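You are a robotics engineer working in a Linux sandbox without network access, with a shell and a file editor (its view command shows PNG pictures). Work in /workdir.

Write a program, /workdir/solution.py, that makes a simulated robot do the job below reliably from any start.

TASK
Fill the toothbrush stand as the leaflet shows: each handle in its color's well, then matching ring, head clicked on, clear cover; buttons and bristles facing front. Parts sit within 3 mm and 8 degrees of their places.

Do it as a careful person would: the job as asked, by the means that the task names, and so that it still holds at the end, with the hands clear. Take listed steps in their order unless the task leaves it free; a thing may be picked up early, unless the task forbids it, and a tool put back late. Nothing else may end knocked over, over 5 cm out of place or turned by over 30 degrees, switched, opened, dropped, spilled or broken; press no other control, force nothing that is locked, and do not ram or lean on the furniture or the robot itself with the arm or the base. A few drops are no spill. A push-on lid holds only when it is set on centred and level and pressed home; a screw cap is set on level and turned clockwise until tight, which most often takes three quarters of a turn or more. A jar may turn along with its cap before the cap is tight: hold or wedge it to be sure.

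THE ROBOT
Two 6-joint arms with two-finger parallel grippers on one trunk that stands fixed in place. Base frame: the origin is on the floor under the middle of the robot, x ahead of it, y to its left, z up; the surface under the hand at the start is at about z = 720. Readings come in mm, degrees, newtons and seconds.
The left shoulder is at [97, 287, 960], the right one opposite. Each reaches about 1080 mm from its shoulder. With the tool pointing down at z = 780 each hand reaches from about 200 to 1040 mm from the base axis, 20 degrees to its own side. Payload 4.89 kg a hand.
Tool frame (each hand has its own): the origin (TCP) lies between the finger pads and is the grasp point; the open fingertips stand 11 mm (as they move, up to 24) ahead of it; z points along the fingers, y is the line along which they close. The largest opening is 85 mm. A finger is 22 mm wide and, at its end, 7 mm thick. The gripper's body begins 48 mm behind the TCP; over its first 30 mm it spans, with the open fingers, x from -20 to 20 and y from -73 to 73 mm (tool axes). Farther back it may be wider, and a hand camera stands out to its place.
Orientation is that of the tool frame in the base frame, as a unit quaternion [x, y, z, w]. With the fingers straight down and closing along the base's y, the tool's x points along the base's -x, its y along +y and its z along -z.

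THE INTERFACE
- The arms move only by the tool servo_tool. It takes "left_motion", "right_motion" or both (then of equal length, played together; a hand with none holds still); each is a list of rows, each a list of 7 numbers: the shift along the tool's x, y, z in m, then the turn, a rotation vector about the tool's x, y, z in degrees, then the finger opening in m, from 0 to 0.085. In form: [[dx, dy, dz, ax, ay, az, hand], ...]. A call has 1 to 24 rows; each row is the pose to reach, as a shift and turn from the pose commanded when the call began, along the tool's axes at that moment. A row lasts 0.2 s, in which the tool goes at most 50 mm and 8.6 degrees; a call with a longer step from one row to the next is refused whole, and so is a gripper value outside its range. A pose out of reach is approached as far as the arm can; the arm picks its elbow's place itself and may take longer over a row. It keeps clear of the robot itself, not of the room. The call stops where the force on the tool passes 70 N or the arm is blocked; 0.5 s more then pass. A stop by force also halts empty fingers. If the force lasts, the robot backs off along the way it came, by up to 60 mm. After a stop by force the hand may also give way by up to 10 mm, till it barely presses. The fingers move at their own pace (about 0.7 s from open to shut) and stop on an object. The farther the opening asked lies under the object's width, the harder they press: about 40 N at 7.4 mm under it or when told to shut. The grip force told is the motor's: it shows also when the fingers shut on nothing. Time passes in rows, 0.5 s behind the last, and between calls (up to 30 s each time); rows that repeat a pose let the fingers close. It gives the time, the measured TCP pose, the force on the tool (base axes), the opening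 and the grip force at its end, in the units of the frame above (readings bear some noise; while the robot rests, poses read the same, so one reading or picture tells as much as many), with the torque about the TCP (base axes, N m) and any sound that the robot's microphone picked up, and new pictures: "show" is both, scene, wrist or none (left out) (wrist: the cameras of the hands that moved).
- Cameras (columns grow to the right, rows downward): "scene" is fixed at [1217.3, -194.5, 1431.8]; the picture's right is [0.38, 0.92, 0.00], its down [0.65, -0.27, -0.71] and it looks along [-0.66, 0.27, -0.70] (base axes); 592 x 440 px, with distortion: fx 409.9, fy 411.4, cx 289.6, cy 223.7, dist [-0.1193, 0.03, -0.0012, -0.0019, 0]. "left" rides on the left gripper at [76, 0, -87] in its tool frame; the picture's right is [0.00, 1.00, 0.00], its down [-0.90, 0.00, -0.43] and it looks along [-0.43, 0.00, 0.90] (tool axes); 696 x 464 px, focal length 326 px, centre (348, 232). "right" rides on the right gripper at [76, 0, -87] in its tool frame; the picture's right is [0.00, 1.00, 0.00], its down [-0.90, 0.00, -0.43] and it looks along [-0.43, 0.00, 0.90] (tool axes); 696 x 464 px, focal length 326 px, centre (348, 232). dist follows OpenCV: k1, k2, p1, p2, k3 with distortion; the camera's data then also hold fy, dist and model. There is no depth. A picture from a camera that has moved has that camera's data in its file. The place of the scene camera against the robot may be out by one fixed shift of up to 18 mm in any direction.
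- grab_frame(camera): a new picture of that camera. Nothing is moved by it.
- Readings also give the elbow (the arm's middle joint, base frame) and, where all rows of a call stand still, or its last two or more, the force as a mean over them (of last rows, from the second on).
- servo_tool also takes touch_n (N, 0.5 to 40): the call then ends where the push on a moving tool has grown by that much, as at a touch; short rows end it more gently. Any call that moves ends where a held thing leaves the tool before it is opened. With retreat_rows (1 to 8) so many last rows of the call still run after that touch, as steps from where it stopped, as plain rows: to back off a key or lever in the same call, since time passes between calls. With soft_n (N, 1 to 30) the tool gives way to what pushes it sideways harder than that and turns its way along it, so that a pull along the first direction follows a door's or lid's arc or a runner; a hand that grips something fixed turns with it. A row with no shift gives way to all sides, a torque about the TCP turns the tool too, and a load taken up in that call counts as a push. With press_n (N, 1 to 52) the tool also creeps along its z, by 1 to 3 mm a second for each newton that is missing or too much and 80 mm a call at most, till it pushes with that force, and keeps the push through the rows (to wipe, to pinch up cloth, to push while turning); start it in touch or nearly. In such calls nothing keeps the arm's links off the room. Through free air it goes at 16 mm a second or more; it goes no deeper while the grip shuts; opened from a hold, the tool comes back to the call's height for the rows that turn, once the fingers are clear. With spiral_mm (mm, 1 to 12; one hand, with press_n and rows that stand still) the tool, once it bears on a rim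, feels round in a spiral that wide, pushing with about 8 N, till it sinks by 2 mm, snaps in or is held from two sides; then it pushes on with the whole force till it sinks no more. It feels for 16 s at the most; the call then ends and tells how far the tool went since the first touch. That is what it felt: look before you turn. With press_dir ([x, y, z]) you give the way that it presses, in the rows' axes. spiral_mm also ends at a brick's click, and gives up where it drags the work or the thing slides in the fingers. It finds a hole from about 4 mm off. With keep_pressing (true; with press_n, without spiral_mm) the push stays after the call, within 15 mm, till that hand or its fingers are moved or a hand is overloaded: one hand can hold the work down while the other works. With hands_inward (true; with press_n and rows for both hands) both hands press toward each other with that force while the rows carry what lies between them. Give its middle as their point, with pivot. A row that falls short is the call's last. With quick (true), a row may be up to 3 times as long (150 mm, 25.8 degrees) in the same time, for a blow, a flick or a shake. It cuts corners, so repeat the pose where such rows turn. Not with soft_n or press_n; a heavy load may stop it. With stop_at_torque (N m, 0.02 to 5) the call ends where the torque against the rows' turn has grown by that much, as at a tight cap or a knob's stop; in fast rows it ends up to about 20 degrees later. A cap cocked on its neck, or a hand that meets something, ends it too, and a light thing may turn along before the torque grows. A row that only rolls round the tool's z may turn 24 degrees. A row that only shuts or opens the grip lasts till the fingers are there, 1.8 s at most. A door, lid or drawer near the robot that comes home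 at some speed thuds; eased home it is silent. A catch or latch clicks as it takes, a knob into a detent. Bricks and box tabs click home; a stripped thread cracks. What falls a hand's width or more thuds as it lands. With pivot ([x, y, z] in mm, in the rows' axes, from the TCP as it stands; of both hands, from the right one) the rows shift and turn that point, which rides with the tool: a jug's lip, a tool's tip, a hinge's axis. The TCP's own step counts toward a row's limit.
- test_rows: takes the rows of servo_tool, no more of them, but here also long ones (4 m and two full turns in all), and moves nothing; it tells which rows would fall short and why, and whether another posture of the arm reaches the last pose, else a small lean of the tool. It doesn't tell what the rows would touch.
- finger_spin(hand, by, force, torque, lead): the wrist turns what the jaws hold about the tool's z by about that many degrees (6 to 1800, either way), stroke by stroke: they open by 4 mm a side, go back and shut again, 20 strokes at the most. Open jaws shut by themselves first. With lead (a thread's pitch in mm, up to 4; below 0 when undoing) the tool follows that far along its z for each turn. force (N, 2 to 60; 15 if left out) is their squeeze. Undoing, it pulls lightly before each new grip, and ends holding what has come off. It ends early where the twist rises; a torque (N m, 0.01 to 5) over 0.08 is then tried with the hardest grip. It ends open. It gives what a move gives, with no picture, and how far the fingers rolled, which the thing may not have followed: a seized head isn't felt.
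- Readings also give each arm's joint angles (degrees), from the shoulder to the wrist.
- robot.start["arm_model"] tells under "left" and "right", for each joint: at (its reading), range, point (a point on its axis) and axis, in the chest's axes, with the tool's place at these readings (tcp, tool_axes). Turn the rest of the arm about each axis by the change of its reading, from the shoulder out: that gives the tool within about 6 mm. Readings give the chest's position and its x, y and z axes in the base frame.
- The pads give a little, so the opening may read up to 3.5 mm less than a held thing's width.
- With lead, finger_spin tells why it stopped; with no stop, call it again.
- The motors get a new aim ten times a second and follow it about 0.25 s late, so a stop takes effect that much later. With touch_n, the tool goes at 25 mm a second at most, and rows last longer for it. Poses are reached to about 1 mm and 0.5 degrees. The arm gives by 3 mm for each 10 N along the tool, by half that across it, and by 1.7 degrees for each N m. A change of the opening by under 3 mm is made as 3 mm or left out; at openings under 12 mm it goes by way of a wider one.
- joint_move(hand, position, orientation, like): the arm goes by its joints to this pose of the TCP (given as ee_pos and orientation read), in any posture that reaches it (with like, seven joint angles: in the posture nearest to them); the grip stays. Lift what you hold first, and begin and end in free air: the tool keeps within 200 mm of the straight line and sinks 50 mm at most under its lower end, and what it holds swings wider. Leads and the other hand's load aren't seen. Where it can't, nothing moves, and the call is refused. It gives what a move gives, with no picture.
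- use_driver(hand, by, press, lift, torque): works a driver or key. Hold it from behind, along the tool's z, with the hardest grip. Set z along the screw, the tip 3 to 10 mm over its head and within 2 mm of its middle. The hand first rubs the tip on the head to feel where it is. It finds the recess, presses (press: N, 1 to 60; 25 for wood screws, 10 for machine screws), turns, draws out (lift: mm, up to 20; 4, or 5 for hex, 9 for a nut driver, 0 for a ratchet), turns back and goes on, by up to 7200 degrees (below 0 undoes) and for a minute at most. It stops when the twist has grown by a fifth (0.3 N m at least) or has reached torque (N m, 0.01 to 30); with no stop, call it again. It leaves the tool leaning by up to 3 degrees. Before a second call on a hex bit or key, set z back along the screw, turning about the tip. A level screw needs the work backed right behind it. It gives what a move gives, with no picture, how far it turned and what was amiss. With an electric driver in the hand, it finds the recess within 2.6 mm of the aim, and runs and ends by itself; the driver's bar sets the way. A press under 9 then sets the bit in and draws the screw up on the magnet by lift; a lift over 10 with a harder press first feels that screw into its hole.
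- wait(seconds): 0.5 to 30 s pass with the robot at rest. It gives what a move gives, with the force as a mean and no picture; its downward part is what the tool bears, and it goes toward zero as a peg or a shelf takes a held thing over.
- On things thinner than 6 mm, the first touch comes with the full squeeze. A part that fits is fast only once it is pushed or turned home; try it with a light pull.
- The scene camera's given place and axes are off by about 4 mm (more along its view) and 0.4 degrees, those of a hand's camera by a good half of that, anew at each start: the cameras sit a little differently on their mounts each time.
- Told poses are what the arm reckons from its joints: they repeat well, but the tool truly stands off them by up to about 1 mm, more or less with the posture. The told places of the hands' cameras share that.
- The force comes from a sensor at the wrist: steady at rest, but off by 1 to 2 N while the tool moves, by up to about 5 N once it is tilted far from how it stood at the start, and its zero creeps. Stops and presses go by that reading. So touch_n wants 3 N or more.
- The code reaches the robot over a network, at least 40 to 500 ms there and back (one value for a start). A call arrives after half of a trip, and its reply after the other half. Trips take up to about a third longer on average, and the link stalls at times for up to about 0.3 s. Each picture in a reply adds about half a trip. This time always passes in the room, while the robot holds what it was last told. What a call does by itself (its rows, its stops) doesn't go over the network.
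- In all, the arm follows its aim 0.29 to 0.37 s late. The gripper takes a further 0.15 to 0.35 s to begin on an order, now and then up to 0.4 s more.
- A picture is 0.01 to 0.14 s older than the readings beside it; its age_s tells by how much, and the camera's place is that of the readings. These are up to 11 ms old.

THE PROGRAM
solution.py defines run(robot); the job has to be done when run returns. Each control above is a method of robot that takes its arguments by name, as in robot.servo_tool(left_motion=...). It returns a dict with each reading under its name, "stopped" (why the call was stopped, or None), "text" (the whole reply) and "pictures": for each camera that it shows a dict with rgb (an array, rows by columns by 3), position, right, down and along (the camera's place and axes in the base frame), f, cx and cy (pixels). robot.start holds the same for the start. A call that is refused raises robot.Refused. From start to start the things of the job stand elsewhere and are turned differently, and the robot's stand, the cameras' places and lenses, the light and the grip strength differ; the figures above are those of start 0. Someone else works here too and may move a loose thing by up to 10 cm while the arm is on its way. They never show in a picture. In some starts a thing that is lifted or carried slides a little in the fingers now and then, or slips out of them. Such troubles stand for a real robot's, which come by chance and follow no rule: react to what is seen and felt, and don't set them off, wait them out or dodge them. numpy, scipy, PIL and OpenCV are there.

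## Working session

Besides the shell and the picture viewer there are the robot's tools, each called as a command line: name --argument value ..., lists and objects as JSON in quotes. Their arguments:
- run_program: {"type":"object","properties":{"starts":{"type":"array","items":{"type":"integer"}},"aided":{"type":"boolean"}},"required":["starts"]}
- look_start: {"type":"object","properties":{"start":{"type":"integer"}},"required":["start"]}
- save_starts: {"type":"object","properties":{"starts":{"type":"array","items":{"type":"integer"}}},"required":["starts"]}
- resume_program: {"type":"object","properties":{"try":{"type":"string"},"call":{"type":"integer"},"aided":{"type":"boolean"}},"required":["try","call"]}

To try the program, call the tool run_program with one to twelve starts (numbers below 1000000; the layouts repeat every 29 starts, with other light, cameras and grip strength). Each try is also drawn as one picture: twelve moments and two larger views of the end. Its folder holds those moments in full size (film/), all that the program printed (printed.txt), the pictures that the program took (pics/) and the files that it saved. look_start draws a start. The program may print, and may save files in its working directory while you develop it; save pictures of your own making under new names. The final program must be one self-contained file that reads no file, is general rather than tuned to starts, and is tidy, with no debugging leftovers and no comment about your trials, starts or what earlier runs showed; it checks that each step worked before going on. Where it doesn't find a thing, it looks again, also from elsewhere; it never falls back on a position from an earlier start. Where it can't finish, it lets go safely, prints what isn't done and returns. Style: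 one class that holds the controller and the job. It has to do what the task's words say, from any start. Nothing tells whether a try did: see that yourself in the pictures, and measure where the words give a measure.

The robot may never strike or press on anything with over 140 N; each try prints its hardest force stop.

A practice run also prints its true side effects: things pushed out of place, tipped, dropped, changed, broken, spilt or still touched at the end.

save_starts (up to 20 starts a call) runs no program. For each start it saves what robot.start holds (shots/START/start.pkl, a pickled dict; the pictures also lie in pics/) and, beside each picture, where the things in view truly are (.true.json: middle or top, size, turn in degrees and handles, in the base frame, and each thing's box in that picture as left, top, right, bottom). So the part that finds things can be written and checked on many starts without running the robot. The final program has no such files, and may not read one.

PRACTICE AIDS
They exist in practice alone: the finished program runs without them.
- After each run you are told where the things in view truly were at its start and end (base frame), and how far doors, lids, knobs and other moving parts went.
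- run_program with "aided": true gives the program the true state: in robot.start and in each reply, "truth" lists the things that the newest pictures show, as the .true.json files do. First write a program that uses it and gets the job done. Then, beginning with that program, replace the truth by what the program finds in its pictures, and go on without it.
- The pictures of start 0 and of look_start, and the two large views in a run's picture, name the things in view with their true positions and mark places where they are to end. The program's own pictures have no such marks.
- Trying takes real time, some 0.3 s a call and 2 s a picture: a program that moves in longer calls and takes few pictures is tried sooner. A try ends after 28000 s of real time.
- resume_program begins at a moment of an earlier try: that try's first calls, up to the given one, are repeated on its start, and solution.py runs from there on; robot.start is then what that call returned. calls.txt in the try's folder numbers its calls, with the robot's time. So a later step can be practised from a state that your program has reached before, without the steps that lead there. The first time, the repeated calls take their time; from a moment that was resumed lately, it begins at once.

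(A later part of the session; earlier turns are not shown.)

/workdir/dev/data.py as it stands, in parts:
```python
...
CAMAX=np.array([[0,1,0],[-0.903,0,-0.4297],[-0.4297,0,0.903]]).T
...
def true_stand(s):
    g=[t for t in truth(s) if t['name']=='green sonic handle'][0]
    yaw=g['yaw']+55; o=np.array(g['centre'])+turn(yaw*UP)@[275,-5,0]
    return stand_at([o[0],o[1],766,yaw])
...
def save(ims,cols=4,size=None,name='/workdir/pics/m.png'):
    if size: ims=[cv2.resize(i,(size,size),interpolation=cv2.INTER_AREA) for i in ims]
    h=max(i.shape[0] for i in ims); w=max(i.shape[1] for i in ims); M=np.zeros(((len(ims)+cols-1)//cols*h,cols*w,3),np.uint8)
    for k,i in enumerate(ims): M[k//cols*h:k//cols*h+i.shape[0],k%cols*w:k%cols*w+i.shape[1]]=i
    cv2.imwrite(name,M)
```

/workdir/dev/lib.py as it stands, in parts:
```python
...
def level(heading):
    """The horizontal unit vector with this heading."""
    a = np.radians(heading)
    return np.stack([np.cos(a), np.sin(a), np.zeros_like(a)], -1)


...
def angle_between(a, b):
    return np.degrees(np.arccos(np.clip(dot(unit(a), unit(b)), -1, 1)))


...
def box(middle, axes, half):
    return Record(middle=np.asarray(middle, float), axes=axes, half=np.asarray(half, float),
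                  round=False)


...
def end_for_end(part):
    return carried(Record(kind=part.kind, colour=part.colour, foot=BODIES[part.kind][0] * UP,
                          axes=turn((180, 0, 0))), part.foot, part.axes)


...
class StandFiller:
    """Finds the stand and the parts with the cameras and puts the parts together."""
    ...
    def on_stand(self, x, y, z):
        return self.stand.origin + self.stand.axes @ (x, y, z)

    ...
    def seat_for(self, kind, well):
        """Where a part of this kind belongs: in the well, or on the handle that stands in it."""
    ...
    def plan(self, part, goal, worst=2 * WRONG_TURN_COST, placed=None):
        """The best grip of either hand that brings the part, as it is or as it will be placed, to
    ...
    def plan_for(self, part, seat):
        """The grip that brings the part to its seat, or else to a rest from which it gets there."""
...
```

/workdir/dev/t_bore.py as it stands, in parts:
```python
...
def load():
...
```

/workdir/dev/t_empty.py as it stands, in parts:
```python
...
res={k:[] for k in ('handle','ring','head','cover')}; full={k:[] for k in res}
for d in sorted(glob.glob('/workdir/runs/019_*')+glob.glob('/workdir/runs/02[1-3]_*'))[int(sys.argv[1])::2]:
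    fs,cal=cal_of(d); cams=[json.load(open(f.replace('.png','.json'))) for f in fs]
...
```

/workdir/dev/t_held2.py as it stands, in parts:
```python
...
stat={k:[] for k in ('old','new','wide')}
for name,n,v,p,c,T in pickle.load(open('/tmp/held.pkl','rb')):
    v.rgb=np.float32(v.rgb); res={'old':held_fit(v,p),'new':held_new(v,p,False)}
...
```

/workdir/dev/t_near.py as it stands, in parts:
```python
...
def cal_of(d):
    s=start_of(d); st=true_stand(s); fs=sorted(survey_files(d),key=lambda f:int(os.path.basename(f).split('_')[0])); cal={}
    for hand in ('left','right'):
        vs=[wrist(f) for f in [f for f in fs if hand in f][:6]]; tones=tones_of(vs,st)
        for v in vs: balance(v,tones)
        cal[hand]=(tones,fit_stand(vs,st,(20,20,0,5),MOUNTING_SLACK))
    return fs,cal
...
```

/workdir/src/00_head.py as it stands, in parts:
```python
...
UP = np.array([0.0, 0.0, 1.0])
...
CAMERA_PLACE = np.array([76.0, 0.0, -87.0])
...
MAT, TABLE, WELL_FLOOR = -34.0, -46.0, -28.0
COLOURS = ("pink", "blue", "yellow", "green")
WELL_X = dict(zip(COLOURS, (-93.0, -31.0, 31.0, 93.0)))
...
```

```bash
cd /workdir/dev && sed -n 1,240p ../src/10_geom.py
```

```text
# ---------------------------------------------------------------- geometry

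def unit(v):
    v = np.asarray(v, float)
    return v / np.maximum(np.linalg.norm(v, axis=-1, keepdims=True), 1e-9)


def dot(a, b):
    return np.sum(a * b, axis=-1)


def level(heading):
    """The horizontal unit vector with this heading."""
    a = np.radians(heading)
    return np.stack([np.cos(a), np.sin(a), np.zeros_like(a)], -1)


def heading_of(v):
    return np.degrees(np.arctan2(v[..., 1], v[..., 0]))


def wrap(angle):
    return (angle + 180.0) % 360.0 - 180.0


def angle_between(a, b):
    return np.degrees(np.arccos(np.clip(dot(unit(a), unit(b)), -1, 1)))


def turn(vector):
    """The rotation matrix of a rotation vector."""
    return Rotation.from_rotvec(vector, degrees=True).as_matrix()


def turn_between(start, end):
    """The rotation vector from one orientation to another, in the axes of the first."""
    return Rotation.from_matrix(start.T @ end).as_rotvec(degrees=True)


def frame_of(axis, front=None):
    """Axes whose z is this axis and whose x lies toward front."""
    if front is None:
        front = np.array([1.0, 0.0, 0.0]) if abs(axis[2]) > 0.7 else UP
    side = unit(np.cross(axis, front))
    return np.stack([np.cross(side, axis), side, axis], -1)


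def pointing(heading, tilt=0.0):
    """The tool pointing down, leant toward a heading, with its camera on the trailing side."""
    ahead, t = level(heading), np.radians(tilt)
    return frame_of(np.sin(t) * ahead - np.cos(t) * UP, -np.cos(t) * ahead - np.sin(t) * UP)


def carried(part, position, axes):
    """The part, given in a frame with this position and these axes, as seen from outside it."""
    return Record(kind=part.kind, colour=part.colour, foot=position + axes @ part.foot,
                  axes=axes @ part.axes)


def tilt_of(part):
    return angle_between(part.axes[:, 2], UP)


def rod(start, axis, length, radius):
    return Record(middle=start + axis * length / 2, axes=frame_of(axis),
                  half=np.array([radius, radius, length / 2]), round=True)


def box(middle, axes, half):
    return Record(middle=np.asarray(middle, float), axes=axes, half=np.asarray(half, float),
                  round=False)


def distance_to(solid, points):
    local = np.abs((points - solid.middle) @ solid.axes)
    if solid.round:
        local = np.stack([np.hypot(local[..., 0], local[..., 1]), local[..., 2]], -1)
    over = local - solid.half[-local.shape[-1]:]
    return np.linalg.norm(np.maximum(over, 0), axis=-1) + np.minimum(over.max(-1), 0)


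def least_gap(centres, radii, solids, enough):
    """For each set of balls, how far it stays from the solids, up to what is enough."""
    gaps = np.full(len(centres), float(enough))
    low = (centres - radii[:, None]).min(1) - enough
    high = (centres + radii[:, None]).max(1) + enough
    for solid in solids:
        extent = np.abs(solid.axes) @ solid.half
        near = ((low < solid.middle + extent) & (high > solid.middle - extent)).all(1)
        if near.any():
            gaps[near] = np.minimum(gaps[near], (distance_to(solid, centres[near]) - radii).min(1))
    return gaps


# ---------------------------------------------------------------- the robot's shape

def arm_chain(base, inward, joints):
    """Elbow, the three wrist points and the tool's pose for rows of joint values.

    The values: the arm's heading, shoulder, elbow, the wrist's rise, its swing and its roll.
    """
    _, shoulder, bend, rise, swing, roll = np.radians(joints).T[..., None]
    ahead, left = level(joints[:, 0]), level(joints[:, 0] + 90)
    elbow = base + UPPER_ARM * (np.sin(shoulder) * ahead + np.cos(shoulder) * UP)
    first = elbow + FOREARM * (np.sin(shoulder + bend) * ahead + np.cos(shoulder + bend) * UP)
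    second = first + inward * WRIST_OFFSET * left
    link = np.cos(rise) * ahead + np.sin(rise) * UP
    third = second + WRIST_LINK * link
    z = np.cos(swing) * left + np.sin(swing) * np.cross(left, link)
    x = -np.cos(roll) * link + np.sin(roll) * np.cross(z, link)
    return Record(elbow=elbow, first=first, second=second, third=third, left=left, link=link,
                  position=third + TOOL_LENGTH * z, axes=np.stack([x, np.cross(z, x), z], -1))


def arm_joints(base, inward, positions, axes):
    """Joint values for rows of tool poses; they are out of range where a pose is out of reach."""
    x, z = axes[..., 0], axes[..., 2]
    third = positions - TOOL_LENGTH * z - base
    with np.errstate(invalid="ignore"):
        out = np.hypot(third[:, 0], third[:, 1])
        heading = heading_of(third) - inward * np.degrees(np.arcsin(WRIST_OFFSET / out))
        ahead, left = level(heading), level(heading + 90)
        link = unit(np.cross(z, left))
        first = third - WRIST_LINK * link
        far, high = dot(first, ahead), first[:, 2]
        bend = np.arccos(np.minimum((far ** 2 + high ** 2 - UPPER_ARM ** 2 - FOREARM ** 2)
                                    / (2 * UPPER_ARM * FOREARM), 1))
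    shoulder = np.arctan2(far, high) - np.arctan2(FOREARM * np.sin(bend),
                                                  UPPER_ARM + FOREARM * np.cos(bend))
    rise = np.arctan2(link[:, 2], dot(link, ahead))
    swing = np.arccos(np.clip(dot(z, left), -1, 1))
    roll = np.arctan2(dot(x, np.cross(z, link)), -dot(x, link))
    return np.column_stack([heading, np.degrees([shoulder, bend, rise, swing, roll]).T])


def joints_for(hand, position, axes):
    return arm_joints(hand.base, hand.inward, position[None], axes[None])[0]


def fingertip(opening):
    """How far the fingertips stand ahead of the TCP."""
    return np.sqrt(57.1 ** 2 - (opening / 2 - 4.9) ** 2) - 32.0


def hand_balls(opening, held=None):
    """The hand and what it holds as balls in the tool frame: x, y, z, radius, safety margin."""
    tip, pad = fingertip(opening), opening / 2
    swing = np.radians(41.2) - np.arcsin((pad - 4.9) / 57.1)
    knuckle = (30.6 + 31.5 * np.cos(swing) + 3.8 * np.sin(swing),
               -83.5 + 31.5 * np.sin(swing) - 3.8 * np.cos(swing))
    links = [((pad + 1, tip - 1), (pad + 6, tip - 1), 2, (-10, -3.5, 3.5, 10), 1, 0.5),
             ((pad + 3.5, tip - 3.5), (pad + 3.5, tip - 34), 6, (-7.5, 0, 7.5), 3.5, 0.5),
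             ((pad + 7, tip - 9), (pad + 7, tip - 36), 4, (-3, 3), 4.5, 0.5),
             ((pad + 9, tip - 44), (pad + 16, tip - 49), 2, (-7, 7), 7, 1.5),
             ((pad + 24.5, tip - 50), knuckle, 6, (-10.5, 0, 10.5), 6.5, 1.5),
             ((pad + 7.8, tip - 52), (12.7, -77), 3, (-13, 13), 6, 1.5),
             ((8, -65), (28, -80), 3, (0,), 14, 1.5),
             ((45, -80), (45, -80), 1, (0,), 13, 3),
             ((24, -112), (24, -112), 1, (-12, 12), 13, 4)]
    balls = [(x, side * y, z, radius, margin)
             for start, end, count, across, radius, margin in links
             for y, z in np.linspace(start, end, count) for x in across for side in (-1, 1)]
    balls += [(0, 0, z, 41, 4) for z in (-135, -170, -205)]
    balls += [(82, 0, -104, 23, 4), (50, 0, -116, 12, 4), (24, 0, -112, 14, 4),
              (-42, 0, -100, 25, 4)]
    for low, high, radius in SHAPES[held.kind] if held else ():
        balls += [(*held.foot + along * held.axes[:, 2], radius, 1)
                  for along in np.linspace(low + min(radius, 4), high - 4, int(high - low) // 9 + 1)]
    return np.array(balls, float)


def arm_balls(chain, inward):
    """Centres and radii (with their margin) of balls along the forearm and the wrist."""
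    z, inner = chain.axes[..., 2], inward * chain.left
    centres = [chain.elbow + t * (chain.first - chain.elbow) for t in np.linspace(0, 0.85, 7)]
    centres += [chain.first + s * inner for s in (-25, 25, 75)]
    centres += [chain.second + s * chain.link for s in (-25, 15, 55)]
    centres += [chain.third + s * z for s in (-25, 10)]
    return np.stack(centres, 1), np.array([75, 66, 60, 58, 58, 58, 58] + [57] * 8, float)


def arm_solids(hand, position, axes):
    """A whole arm with its tool at this pose, generously, as solids."""
    chain = arm_chain(hand.base, hand.inward, joints_for(hand, position, axes)[None])
    spine = np.vstack([hand.base, chain.elbow, chain.first, chain.second, chain.third, chain.position])
    return [rod(a - 60 * unit(b - a), unit(b - a), np.linalg.norm(b - a) + 120, radius)
            for a, b, radius in zip(spine, spine[1:], (210, 85, 70, 70, 110))]


def in_range(joints, slack=0.0):
    return ((joints > JOINT_LOW - slack) & (joints < JOINT_HIGH + slack)).all(-1)


def clearance(hand, joints, balls, solids, enough):
    """For rows of joint values, the gap that hand and arm keep; minus infinity out of range."""
    gaps = np.full(len(joints), -np.inf)
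    usable = in_range(joints)
    if usable.any():
        chain = arm_chain(hand.base, hand.inward, joints[usable])
        centres = chain.position[:, None] + balls[:, :3] @ chain.axes.transpose(0, 2, 1)
        arm, thickness = arm_balls(chain, hand.inward)
        camera = chain.position + chain.axes @ (82, 0, -104)
        own = np.linalg.norm(arm[:, :10] - camera[:, None], axis=-1) - thickness[:10] - 30
        gaps[usable] = np.minimum.reduce([
            least_gap(centres, balls[:, 3] + balls[:, 4], solids, enough),
            least_gap(arm, thickness, solids, enough), np.where(own.min(1) > 0, enough, -1)])
    return gaps


def joint_path(hand, corners):
    """Joint values along straight legs, so close that the tool goes half a row between them."""
    path = [corners[0][None]]
    for start, end in zip(corners, corners[1:]):
        chain = arm_chain(hand.base, hand.inward, np.linspace(start, end, 13))
        shift = np.linalg.norm(np.diff(chain.position, axis=0), axis=1).max()
        spin = max(np.linalg.norm(turn_between(a, b)) for a, b in zip(chain.axes, chain.axes[1:]))
        count = int(12 * max(shift / 18, spin / 3.5)) + 1
        path.append(np.linspace(start, end, count + 1)[1:])
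    return np.vstack(path)


# ---------------------------------------------------------------- the things' shapes

def solids_of(*parts):
    return [rod(part.foot + low * part.axes[:, 2], part.axes[:, 2], high - low, radius)
            for part in parts for low, high, radius in SHAPES[part.kind]]


def board_solids(stand):
    """The table, the board, the stand, and the board's cups, pegs and pins."""
    def place(x, y, z):
        return stand.origin + stand.axes @ (x, y, z)

    return ([box(place(0, 0, TABLE - 50), stand.axes, (900, 900, 50)),
             box(place(*BOARD_MIDDLE, MAT - 20), stand.axes, (*BOARD_HALF, 20)),
             box(place(0, 0, -30), stand.axes, (134, 34, 30))]
            + [rod(place(x, y, MAT - 10), UP, 26, 19.5) for x, y in CUPS]
            + [rod(place(x, y, MAT), UP, 12, 10.5) for x, y in PEGS]
            + [rod(place(x, y, MAT), UP, 18, 2) for x, y in PINS])
```

```bash
cd /workdir/dev && cat > mk_held.py <<'E'
from t_near import *
out=[]
for d in sorted(glob.glob('/workdir/runs/019_*')+glob.glob('/workdir/runs/02[1-7]_*')):
    try: fs,cal=cal_of(d)
    except Exception as e: print('skip',d,e); continue
    for f in fs:
        cam=json.load(open(f.replace('.png','.json'))); tones,S=cal['left' if 'left' in f else 'right']
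        A=Rotation.from_matrix(np.column_stack([cam[k] for k in ('right','down','along')])@CAMAX.T).as_matrix(); tcp=cam['position']-A@CAMERA_PLACE
        for c in COLOURS:
            foot=S.origin+S.axes@(WELL_X[c],0,WELL_FLOOR+115+51); l=(foot+4*UP-tcp)@A
            if abs(l[1])<3 and abs(l[0])<10.5 and 19.5<l[2]<27.5:
                out.append((d,f,c,tones,S,l))
pickle.dump(out,open('held.pkl','wb')); print(len(out))
ims=[]
for d,f,c,tones,S,l in out:
    im=cv2.imread(f)[250:360,293:403].copy(); cv2.putText(im,d.split('start')[1]+':'+os.path.basename(f).split('_')[0],(1,10),0,.35,(0,255,255),1); ims.append(im)
save(ims,15)
E
timeout 550 python mk_held.py
```

```text
skip /workdir/runs/025_start151 need at least one array to concatenate
245
```

View /workdir/pics/m.png

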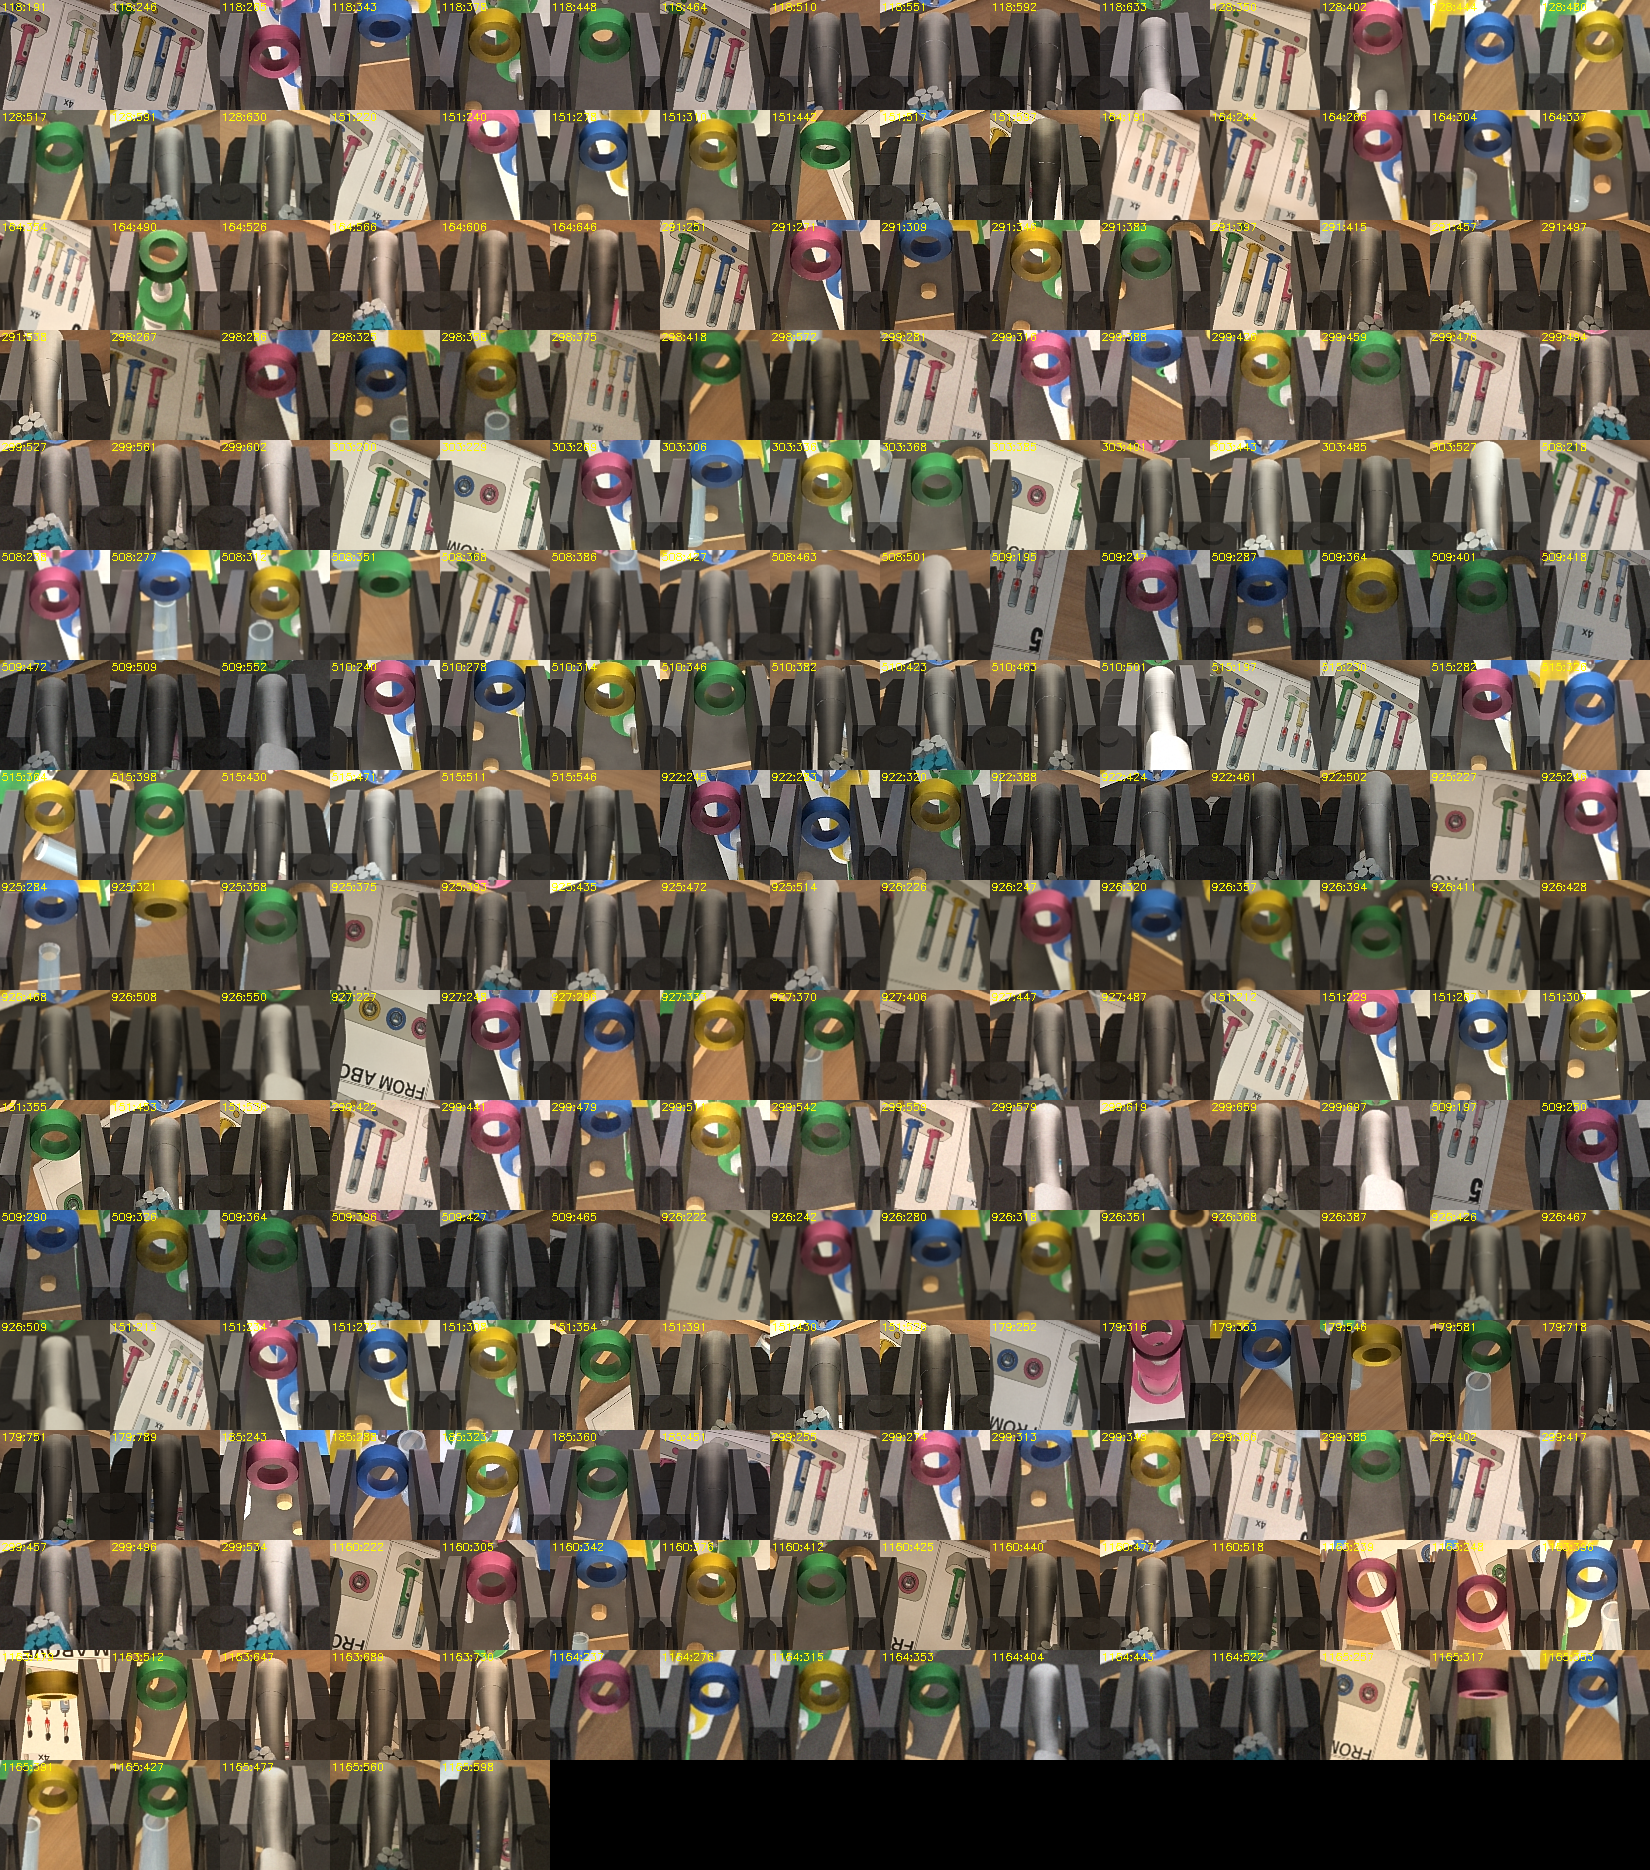

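```bash
cd /workdir/dev && cat mock.py
```

```text
"""Kinematic stand-in with flat-shaded pictures: python mock.py LAYOUT [slip=N,N] [slide=N] [move=N] [seed=N] [pics]"""
import sys,os
from data import *
args=dict(a.split('=') if '=' in a else (a,1) for a in sys.argv[2:]); S=int(sys.argv[1])
rng=np.random.default_rng(int(args.get('seed',0)))
ints=lambda k:[int(x) for x in str(args.get(k,'')).split(',') if x]
RGB=dict(pink=(230,110,160),blue=(60,100,220),yellow=(225,200,60),green=(70,170,90))
LEAF={11:(23,152,7),0:(-56,143,2),3:(-62,154,-15),5:(-80,150,-2),10:(8,173,5),12:(-46,170,8),14:(28,135,-1),18:(87,145,-3),19:(64,155,-3),20:(-35,122,1),21:(-32,149,-7),25:(-86,154,10),26:(-51,149,15)}
class Refused(Exception): pass
class World:
    Refused=Refused
    def __init__(w):
        w.stand=true_stand(S); w.parts=[]; w.fixed=board_solids(w.stand); w.notes=set(); w.takes=0; w.calls=0; w.shots=0
        for t in truth(S):
            k=kind_of(t)
            if k not in BODIES or any(p.kind==k and np.linalg.norm(middle_of(p)-t['centre'])<6 for p in w.parts): continue
            c=np.array(t['centre'],float); A=turn((t['yaw']-90)*UP)
            if t['tilt']>3:
                h=t['yaw']+(-90. if 'flip' in args else 90.)
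                if k=='ring' and t['tilt']<170:
                    near=min(w.fixed[3:],key=lambda s:np.linalg.norm((s.middle-c)[:2])); d=c-near.middle
                    h=heading_of(d) if np.linalg.norm(d[:2])<30 else heading_of(-w.stand.axes[:,1])
                A=frame_of(level(h)*np.sin(np.radians(t['tilt']))+UP*np.cos(np.radians(t['tilt'])))
            w.parts.append(Record(kind=k,colour=t['name'].split()[0] if k in NAMED else None,foot=c-HALF[k]*A[:,2],axes=A))
        for c in set(COLOURS)-{p.colour for p in w.parts if p.kind=='ring'}:
            w.parts.append(Record(kind='ring',colour=c,foot=w.stand.origin+w.stand.axes@(-100,-170,MAT),axes=np.eye(3)))
        while sum(p.kind=='cover' for p in w.parts)<4:
            w.parts.append(Record(kind='cover',colour=None,foot=w.stand.origin+w.stand.axes@(-330,-76-30*len(w.parts)%90,TABLE+13.25),axes=frame_of(-w.stand.axes[:,0])))
        lx,ly,lh=LEAF.get(S%29,(0,165,0.)); a=w.stand.axes@np.column_stack([level(lh),.5*level(lh+90.)+.866*UP]); a=np.column_stack([a,np.cross(*a.T)])
        w.leaflet=box(w.stand.origin+w.stand.axes@(lx,ly,TABLE)+a[:,1]*152,a,(210,152,1))
        s=pickle.load(open(f'/workdir/shots/{S}/start.pkl','rb')); w.t=0
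        w.h={n:Record(name=n,p=np.array(s[n+'_ee_pos'],float),A=Rotation.from_quat(s[n+'_orientation']).as_matrix(),w=85.,F=0.,held=None,rel=None,inward=INWARD[n],base=np.add(s['chest position'],s['arm_model'][n]['point'][0])) for n in ('left','right')}
        w.start=s
    def note(w,t):
        if t not in w.notes: w.notes.add(t); print(f'  [{w.calls}]',t,flush=True)
    def reply(w,**k):
        r=dict(t=w.t,stopped=None,pictures={},**{})
        for n,h in w.h.items(): r.update({n+'_ee_pos':h.p.round(1).tolist(),n+'_orientation':Rotation.from_matrix(h.A).as_quat().tolist(),n+'_grip_width':h.w,n+'_contact_force':[0,0,h.F],n+'_finger_force':0})
        r['truth']=[dict(name=f'{p.colour or ""} {p.kind}',centre=middle_of(p).round(1),yaw=round(wrap(heading_of(p.axes[:,0])+90)),tilt=round(tilt_of(p))) for p in w.parts]
        w.calls+=1
        if w.calls>int(args.get('stop',1500)): raise RuntimeError('stop')
        return {**r,**k}
    def well(w,p,r=3):
        for c,x in WELL_X.items():
            o=w.stand.origin+w.stand.axes@(x,0,WELL_FLOOR)
            if np.linalg.norm((o-p.foot)[:2])<r and tilt_of(p)<15: return o
    def floor_gap(w,p):
        o=w.well(p,3.5 if p.kind=='ring' else 2.2)
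        if o is not None: return p.foot[2]-o[2]-KINDS[p.kind].seat-(12 if p.kind=='head' and not hasattr(p,'home') else 0)
        o=w.well(p,12)
        if o is not None: return p.foot[2]-o[2]-dict(handle=28,ring=123,head=141,cover=123)[p.kind]
        return float(height_over(w.stand,p.kind,p.foot+p.axes[:,2]*BODIES[p.kind][0]/2,p.axes[:,2]))
    def place(w,h):
        if h.held: q=carried(h.rel,h.p,h.A); h.held.foot,h.held.axes=q.foot,q.axes
    def fall(w,p):
        L,R=BODIES[p.kind]
        for k in range(200):
            m=p.foot*(1,1,0)+rng.normal(size=3)*(30+k,30+k,0); ax=level(rng.uniform(0,360)) if p.kind!='ring' else UP*rng.choice([-1,1])
            m[2]=0; m[2]=-height_over(w.stand,p.kind,m,ax)+(1.3 if p.kind=='head' else 0)
            pts=m+np.linspace(-L/2,L/2+26*(p.kind=='handle'),7)[:,None]*ax
            if least_gap(pts[:,None],np.array([R+3.]),w.fixed[2:]+[w.leaflet]+solids_of(*[q for q in w.parts if q is not p]),5).min()>0 and np.ptp(support_under(w.stand,pts))==0: break
        p.foot,p.axes=m-ax*L/2,frame_of(ax)@turn((rng.uniform(0,360) if p.kind!='head' else rng.choice([0,90,-90]))*UP)
        w.note(f'{p.kind} lies at {m.round()} heading {heading_of(ax):.0f} front up {p.axes[2,0]:.1f}')
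    def servo_tool(w,left_motion=None,right_motion=None,touch_n=None,press_n=None,spiral_mm=None,press_dir=None):
        h=w.h['left' if left_motion else 'right']; rows=np.array(left_motion or right_motion); assert 1<=len(rows)<=24
        prev=np.zeros(7)
        for r in rows:
            if np.linalg.norm(r[:3]-prev[:3])>.05 or np.linalg.norm(turn_between(turn(prev[3:6]),turn(r[3:6])))>8.6: raise Refused('step')
            prev=r
        p0,A0,out=h.p.copy(),h.A.copy(),{}; w.t+=.2*len(rows)+.7; op=rows[0,6]*1000
        if h.held and op>h.w+2:
            p,h.held=h.held,None; g=w.floor_gap(p); o=w.well(p,5); h.F=0
            if g>10: w.note(f'DROP {p.kind} {g:.0f}'); w.fall(p)
            else:
                if 'twist' in args and p.kind in FRONTED and rng.uniform()<.5: p.axes=p.axes@turn(rng.normal()*8*UP)
                if o is not None: p.foot=np.r_[o[:2],p.foot[2]]; p.axes=frame_of(UP,p.axes[:,0]); g=w.floor_gap(p)
                p.foot=p.foot-g*UP
        if not h.held:
            h.w=op
            for p in w.parts:
                if op<KINDS[p.kind].width:
                    pts=(p.foot+np.linspace(1,BODIES[p.kind][0]-1,30)[:,None]*p.axes[:,2]-h.p)@h.A
                    ins=(abs(pts[:,0])<11)&(abs(pts[:,1])<12)&(pts[:,2]>-10)&(pts[:,2]<fingertip(KINDS[p.kind].width)+3)
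                    if ins.any():
                        h.held=p; h.w=KINDS[p.kind].width if p.kind!="head" else float(np.random.choice([12.4,12.4,12.8,13.2])); h.rel=carried(p,-h.p@h.A,h.A.T); h.rel.foot[1]-=pts[ins,1].mean(); w.takes+=1; h.gone=0
        if spiral_mm and h.held:
            o=w.well(h.held,spiral_mm); w.note(f'spiral {w.calls}')
            if o is not None: h.p[:2]+=(o-h.held.foot)[:2]; w.place(h); h.p[2]-=w.floor_gap(h.held); w.place(h); h.F=8
            return w.reply()
        for k,(a,b) in enumerate(zip(np.vstack([np.zeros(7),rows]),rows)):
            n=int(np.linalg.norm(b[:3]-a[:3])*1000/(0.5 if touch_n else 12))+1
            for s in np.arange(1,n+1)/n:
                r=a+(b-a)*s; last=h.p; h.p,h.A=p0+A0@r[:3]*1000,A0@turn(r[3:6]); w.place(h)
                if h.held:
                    h.gone+=np.linalg.norm(h.p-last)
                    if w.takes in ints('slip') and h.gone>130: w.note(f'slip {w.takes}'); p,h.held=h.held,None; w.fall(p); h.w=op; return w.reply(stopped='left the tool')
                    if w.takes in ints('slide') and h.gone>130>h.gone-np.linalg.norm(h.p-last):
                        h.rel.foot=h.rel.foot+(rng.normal(size=3)*(2,0,2) if h.held.kind=='ring' else -20*UP@h.A); h.rel.axes=turn((0,rng.normal()*1,0))@h.rel.axes@turn(rng.normal()*6*UP); w.note(f'slide {w.takes}')
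                    g=w.floor_gap(h.held) if h.gone>10 else 1
                else:
                    tips=h.p+np.array(list(product((-11,11),(-h.w/2,h.w/2),[fingertip(h.w)])))@h.A.T
                    g=(tips[:,2]-np.where(support_under(w.stand,tips)==w.stand.origin[2]+WELL_FLOOR,w.stand.origin[2],support_under(w.stand,tips))).min()
                if g<-.05 and h.p[2]<last[2]:
                    h.p=h.p-g*UP; w.place(h)
                    if touch_n: h.F=1.; return w.reply(stopped='touch')
                    h.F-=g*3.3
                    if h.held and h.held.kind=='head' and h.F>22 and not hasattr(h.held,'home') and w.well(h.held) is not None:
                        h.held.home=1; h.p=h.p-12*UP; w.place(h); return w.reply(heard='snap')
                    if h.F>70: w.note('FORCE STOP'); h.F=0; return w.reply(stopped='force')
                    if abs(rows[:,:3]).max()<.01: return w.reply()
                elif h.p[2]>last[2]+.01:
                    d=min(h.F/3.3,h.p[2]-last[2]); h.F-=3.3*d; h.p=h.p-d*UP; w.place(h)
                    if d>0 and abs(rows[:,:3]).max()<.03: return w.reply()
            j=arm_joints(h.base,h.inward,h.p[None],h.A[None])
            if not in_range(j)[0]: w.note(f'out of range {h.name} {j[0].round(-1)}')
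            if h.held and h.gone>40:
                pts=h.held.foot+np.linspace(4,BODIES[h.held.kind][0]-4,8)[:,None]*h.held.axes[:,2]
                for q in w.parts:
                    if q is not h.held and w.well(h.held,8) is None and least_gap(pts[:,None],np.array([BODIES[h.held.kind][1]]),solids_of(q),3).min()<-1: w.note(f'HELD HITS {q.kind} {q.foot.round()}')
            balls=hand_balls(h.w); c=(h.p+balls[:,:3]@h.A.T)[None]
            for q in w.parts+[None]:
                if q is not h.held or q is None:
                    gap=least_gap(c,balls[:,3],solids_of(q) if q else w.fixed[3:]+[w.leaflet],3)[0]
                    if gap<-0.5: w.note(f'HAND HITS {q and q.kind} {q and q.foot.round()} {gap:.0f}')
        return w.reply()
    def grab_frame(w,camera):
        h=w.h[camera]; w.shots+=1
        if w.shots in ints('move'):
            p=min((p for p in w.parts if w.well(p) is None and p is not h.held),key=lambda p:np.linalg.norm((p.foot-h.p)[:2])); keep=p.axes; w.fall(p)
            p.axes=keep; p.foot=p.foot-w.floor_gap(p)*UP
        A=h.A@Rotation.from_matrix(CAMAX).as_matrix(); pos=h.p+h.A@CAMERA_PLACE
        v=Record(position=pos,axes=A,focal=np.array([652.,652]),centre=np.array([695.5,463.5]),dist=None); img=np.full((928,1392,3),(170,125,90),np.uint8)
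        def hull(pts,col,alpha=1):
            pts=np.asarray(pts); d=(pts-pos)@A[:,2]
            if d.max()<15: return
            if d.min()<15:
                f,b=pts[d>=15],pts[d<15]; s=((d[d>=15][:,None]-15)/(d[d>=15][:,None]-d[d<15][None]))[...,None]; pts=np.vstack([f,(f[:,None]+s*(b[None]-f[:,None])).reshape(-1,3)])
            px=np.int32(cv2.convexHull(np.float32(project(v,pts)))*8)
            if alpha==1: cv2.fillConvexPoly(img,px,col,shift=3)
            else: o=img.copy(); cv2.fillConvexPoly(o,px,col,shift=3); img[:]=cv2.addWeighted(o,alpha,img,1-alpha,0)
        C=level(np.arange(0,360,10.)); disc=lambda o,a,z,r,x=0:o+(r*C+(x,0,z))@a.T
        tube=lambda o,a,z0,z1,r:np.vstack([disc(o,a,z0,r),disc(o,a,z1,r)])
        corners=lambda b:b.middle+(np.array(list(product((-1,1),repeat=3)))*b.half)@b.axes.T
        hull(corners(w.fixed[1])[1::2],(90,90,90)); hull(corners(w.leaflet),(215,210,205)); o,a=w.stand.origin,w.stand.axes
        jobs=[]
        def stand():
            hull(corners(box(o-17*UP,a,(134,34,17))),(215,215,215)); hull(corners(w.fixed[2])[1::2],(250,250,250))
            for c,x in WELL_X.items(): hull(disc(o,a,0,22.1,x),RGB[c]); hull(disc(o,a,0,15,x),(120,120,120))
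        def draw(p):
            f,x=p.foot,p.axes; top=(pos-f)@x[:,2]>0
            if p.kind=='handle':
                z0=max(0,o[2]-f[2]) if w.well(p,5) is not None else 0
                ends=lambda:(hull(tube(f,x,115,123,5.5),(240,240,240)),hull(tube(f,x,123,141,2),(130,130,130)))
                if not top: ends()
                hull(tube(f,x,z0,115,13.4),RGB[p.colour])
                out=level(np.linspace(-31,31,21))@x.T; out=out[np.einsum('ij,ij->i',unit(pos-f-70*x[:,2]-13.5*out),out)>0]
                if len(out)>1: hull(np.vstack([f+13.5*out+z*x[:,2] for z in (43,102)]),(225,220,215))
                if top: ends()
            if p.kind=='ring':
                hull(np.vstack([disc(f,x,z,r-.1) for z,r,_ in PROFILES['ring'][0]]),tuple(int(c*.75) for c in RGB[p.colour])); hull(disc(f,x,8*top,9.4 if top else 10.25),RGB[p.colour]); hull(disc(f,x,8*top,5.9 if top else 6.5),(240,240,240) if w.well(p) is not None else tuple(int(c*.4) for c in RGB[p.colour]))
            if p.kind=='head':
                for pr in PROFILES['head']: hull(np.vstack([disc(f,x,z,r,s) for z,r,s in pr]),(235,235,235))
                for (b,fr,hf,lo,hi),col in sorted(zip(BRUSH,((235,235,235),(30,140,170))),key=lambda e:e[0][0]*((pos-f)@x[:,0])):
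                    ov=hf*C[:,[2,0,1]]+np.where(C[:,1:2]>0,hi-hf,lo+hf)*UP; hull(f+np.vstack([ov+(b,0,0),ov+(fr,0,0)])@x.T,col)
            if p.kind=='cover':
                hull(np.vstack([disc(f,x,z,r) for z,r,_ in PROFILES['cover'][0]]),(165,195,215),.85)
                for a in range(0,360,15):
                    out=level(np.array([a,a+15.]))@x.T
                    if unit(pos-f-13.25*out[0])@out[0]>0: hull(np.vstack([f+13.25*out+z*x[:,2] for z in (0,4)]),(245,245,245))
        for s in w.fixed[3:]: hull(tube(s.middle,s.axes,-s.half[2]+10*(s.half[0]>15),s.half[2],s.half[0]),(200,150,90))
        stand()
        for p in sorted(w.parts,key=lambda p:-np.linalg.norm((p.foot+p.axes[:,2]*BODIES[p.kind][0]/2-pos)[:2]).round(-1)+.001*p.foot[2]+.2*(p.kind=='cover')): draw(p)
        for b in hand_balls(h.w):
            if b[2]>-90: c=h.p+h.A@b[:3]; cv2.circle(img,tuple(np.int32(project(v,c)).tolist()),int(min(300,abs(652*b[3]/((c-pos)@A[:,2])))),(35,35,35),-1)
        rgb=np.uint8(np.clip(cv2.GaussianBlur(cv2.resize(img,(696,464),interpolation=cv2.INTER_AREA),(0,0),.5)+rng.normal(size=(464,696,3))*1.5,0,255))
        if 'pics' in args: cv2.imwrite(f'pic_{w.calls+1}.png',rgb[...,::-1])
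        return w.reply(pictures={camera:dict(rgb=rgb,position=pos,right=A[:,0],down=A[:,1],along=A[:,2],f=326.,cx=348.,cy=232.)})
d=f'/tmp/mock/{S}'; os.makedirs(d,exist_ok=True); os.chdir(d); w=World(); t0=time.time()
ns={}; exec(compile(open('/workdir/dev/lib.py').read()+open('/workdir/dev/tail_log.py').read(),'solution.py','exec'),ns)
print('== layout',S,args,flush=True); ns['run'](w)
job=ns['_J'].job; job.robot=None; pickle.dump(vars(job),open('job.pkl','wb'))
bad=[f'{p.kind} {p.foot.round()} T{tilt_of(p):.0f}' for p in w.parts if w.well(p) is None or abs(w.floor_gap(p))>1 or p.kind=='head' and not hasattr(p,'home') or p.kind in FRONTED and angle_between(p.axes[:,0],-w.stand.axes[:,1])>6]
print('==',S,'OK' if not bad else bad,f'calls {w.calls} shots {w.shots} takes {w.takes} t {w.t:.0f} real {time.time()-t0:.0f}')
```

```bash
cd /workdir/dev && cat > t_hem.py <<'E'
from data import *
LEAF={11:(23,152,7),0:(-56,143,2),3:(-62,154,-15),5:(-80,150,-2),10:(8,173,5),12:(-46,170,8),14:(28,135,-1),18:(87,145,-3),19:(64,155,-3),20:(-35,122,1),21:(-32,149,-7),25:(-86,154,10),26:(-51,149,15)}
def job_for(S):
    start=pickle.load(open(f'/workdir/shots/{S}/start.pkl','rb')); j=StandFiller(Record(start=start)); st=j.stand=true_stand(S)
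    for h in j.hands: h.stand=st
    j.hand=j.hands[1] if j.hands[1].name=='right' else j.hands[0]
    lx,ly,lh=LEAF.get(S%29,(0,165,0.)); a=st.axes@np.column_stack([level(lh),.5*level(lh+90.)+.866*UP]); a=np.column_stack([a,np.cross(*a.T)])
    half=np.array([212,152.5,95]); j.leaflet=box(st.origin+st.axes@(lx,ly,TABLE)+a@(0,half[1],1.5-half[2]),a,half)
    for c in COLOURS: j.stacks[c].append(j.seat_for('handle',c))
    for x in (-90,-30,30,90): j.loose.append(Record(kind='head',colour=None,foot=j.on_stand(x,-100,MAT),axes=np.eye(3)))
    return j
if __name__=='__main__':
  j=job_for(int(sys.argv[1]))
  for x,y,z in ((-59,18,0),(-62,0,0),(-62,-18,0),(0,22,0),(-93,24,0),(-93,-24,0),(-122,0,0),(-62,46,MAT),(-62,-46,MAT),(-93,46,MAT),(-31,-46,MAT),(-60,-80,MAT),(-62,82,TABLE),(-62,110,TABLE)):
    for flip in (0,1):
        p=Record(kind='ring',colour='pink',foot=j.on_stand(x,y,z),axes=np.eye(3)); p=end_for_end(p) if flip else p
        j.loose.append(p); t=time.time(); plan=j.plan_for(p,j.seat_for('ring','pink')); j.loose.pop()
        print((x,y,z),flip,plan and (plan.hand.name,round(plan.cost),plan.goal.well,round(angle_between((p.axes@plan.axes)[:,2],-UP))),'%.1fs'%(time.time()-t),flush=True)
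E
timeout 550 python t_hem.py 3
```

```text
(-59, 18, 0) 0 None 26.7s
(-59, 18, 0) 1 None 22.6s
(-62, 0, 0) 0 None 27.8s
(-62, 0, 0) 1 None 22.1s
(-62, -18, 0) 0 None 28.3s
(-62, -18, 0) 1 None 22.2s
(0, 22, 0) 0 ('right', 46, 'pink', 15) 0.6s
(0, 22, 0) 1 None 20.7s
(-93, 24, 0) 0 ('right', 25, 'pink', 15) 0.3s
(-93, 24, 0) 1 None 19.8s
(-93, -24, 0) 0 ('right', 27, 'pink', 15) 0.3s
(-93, -24, 0) 1 ('right', 104, None, 52) 1.5s
(-122, 0, 0) 0 ('right', 21, 'pink', 8) 0.3s
(-122, 0, 0) 1 ('right', 86, None, 52) 1.4s
(-62, 46, -34.0) 0 ('right', 6, 'pink', 0) 0.1s
(-62, 46, -34.0) 1 None 20.1s
(-62, -46, -34.0) 0 ('right', 7, 'pink', 0) 0.1s
(-62, -46, -34.0) 1 None 21.2s
(-93, 46, -34.0) 0 None 23.1s
(-93, 46, -34.0) 1 None 19.0s
(-31, -46, -34.0) 0 None 27.3s
(-31, -46, -34.0) 1 None 20.9s
(-60, -80, -34.0) 0 ('right', 30, 'pink', 0) 0.3s
(-60, -80, -34.0) 1 ('right', 110, None, 52) 1.6s
(-62, 82, -46.0) 0 ('right', 8, 'pink', 0) 0.1s
(-62, 82, -46.0) 1 None 18.2s
(-62, 110, -46.0) 0 ('right', 0, 'pink', 0) 0.1s
(-62, 110, -46.0) 1 ('right', 81, None, 52) 1.2s
```

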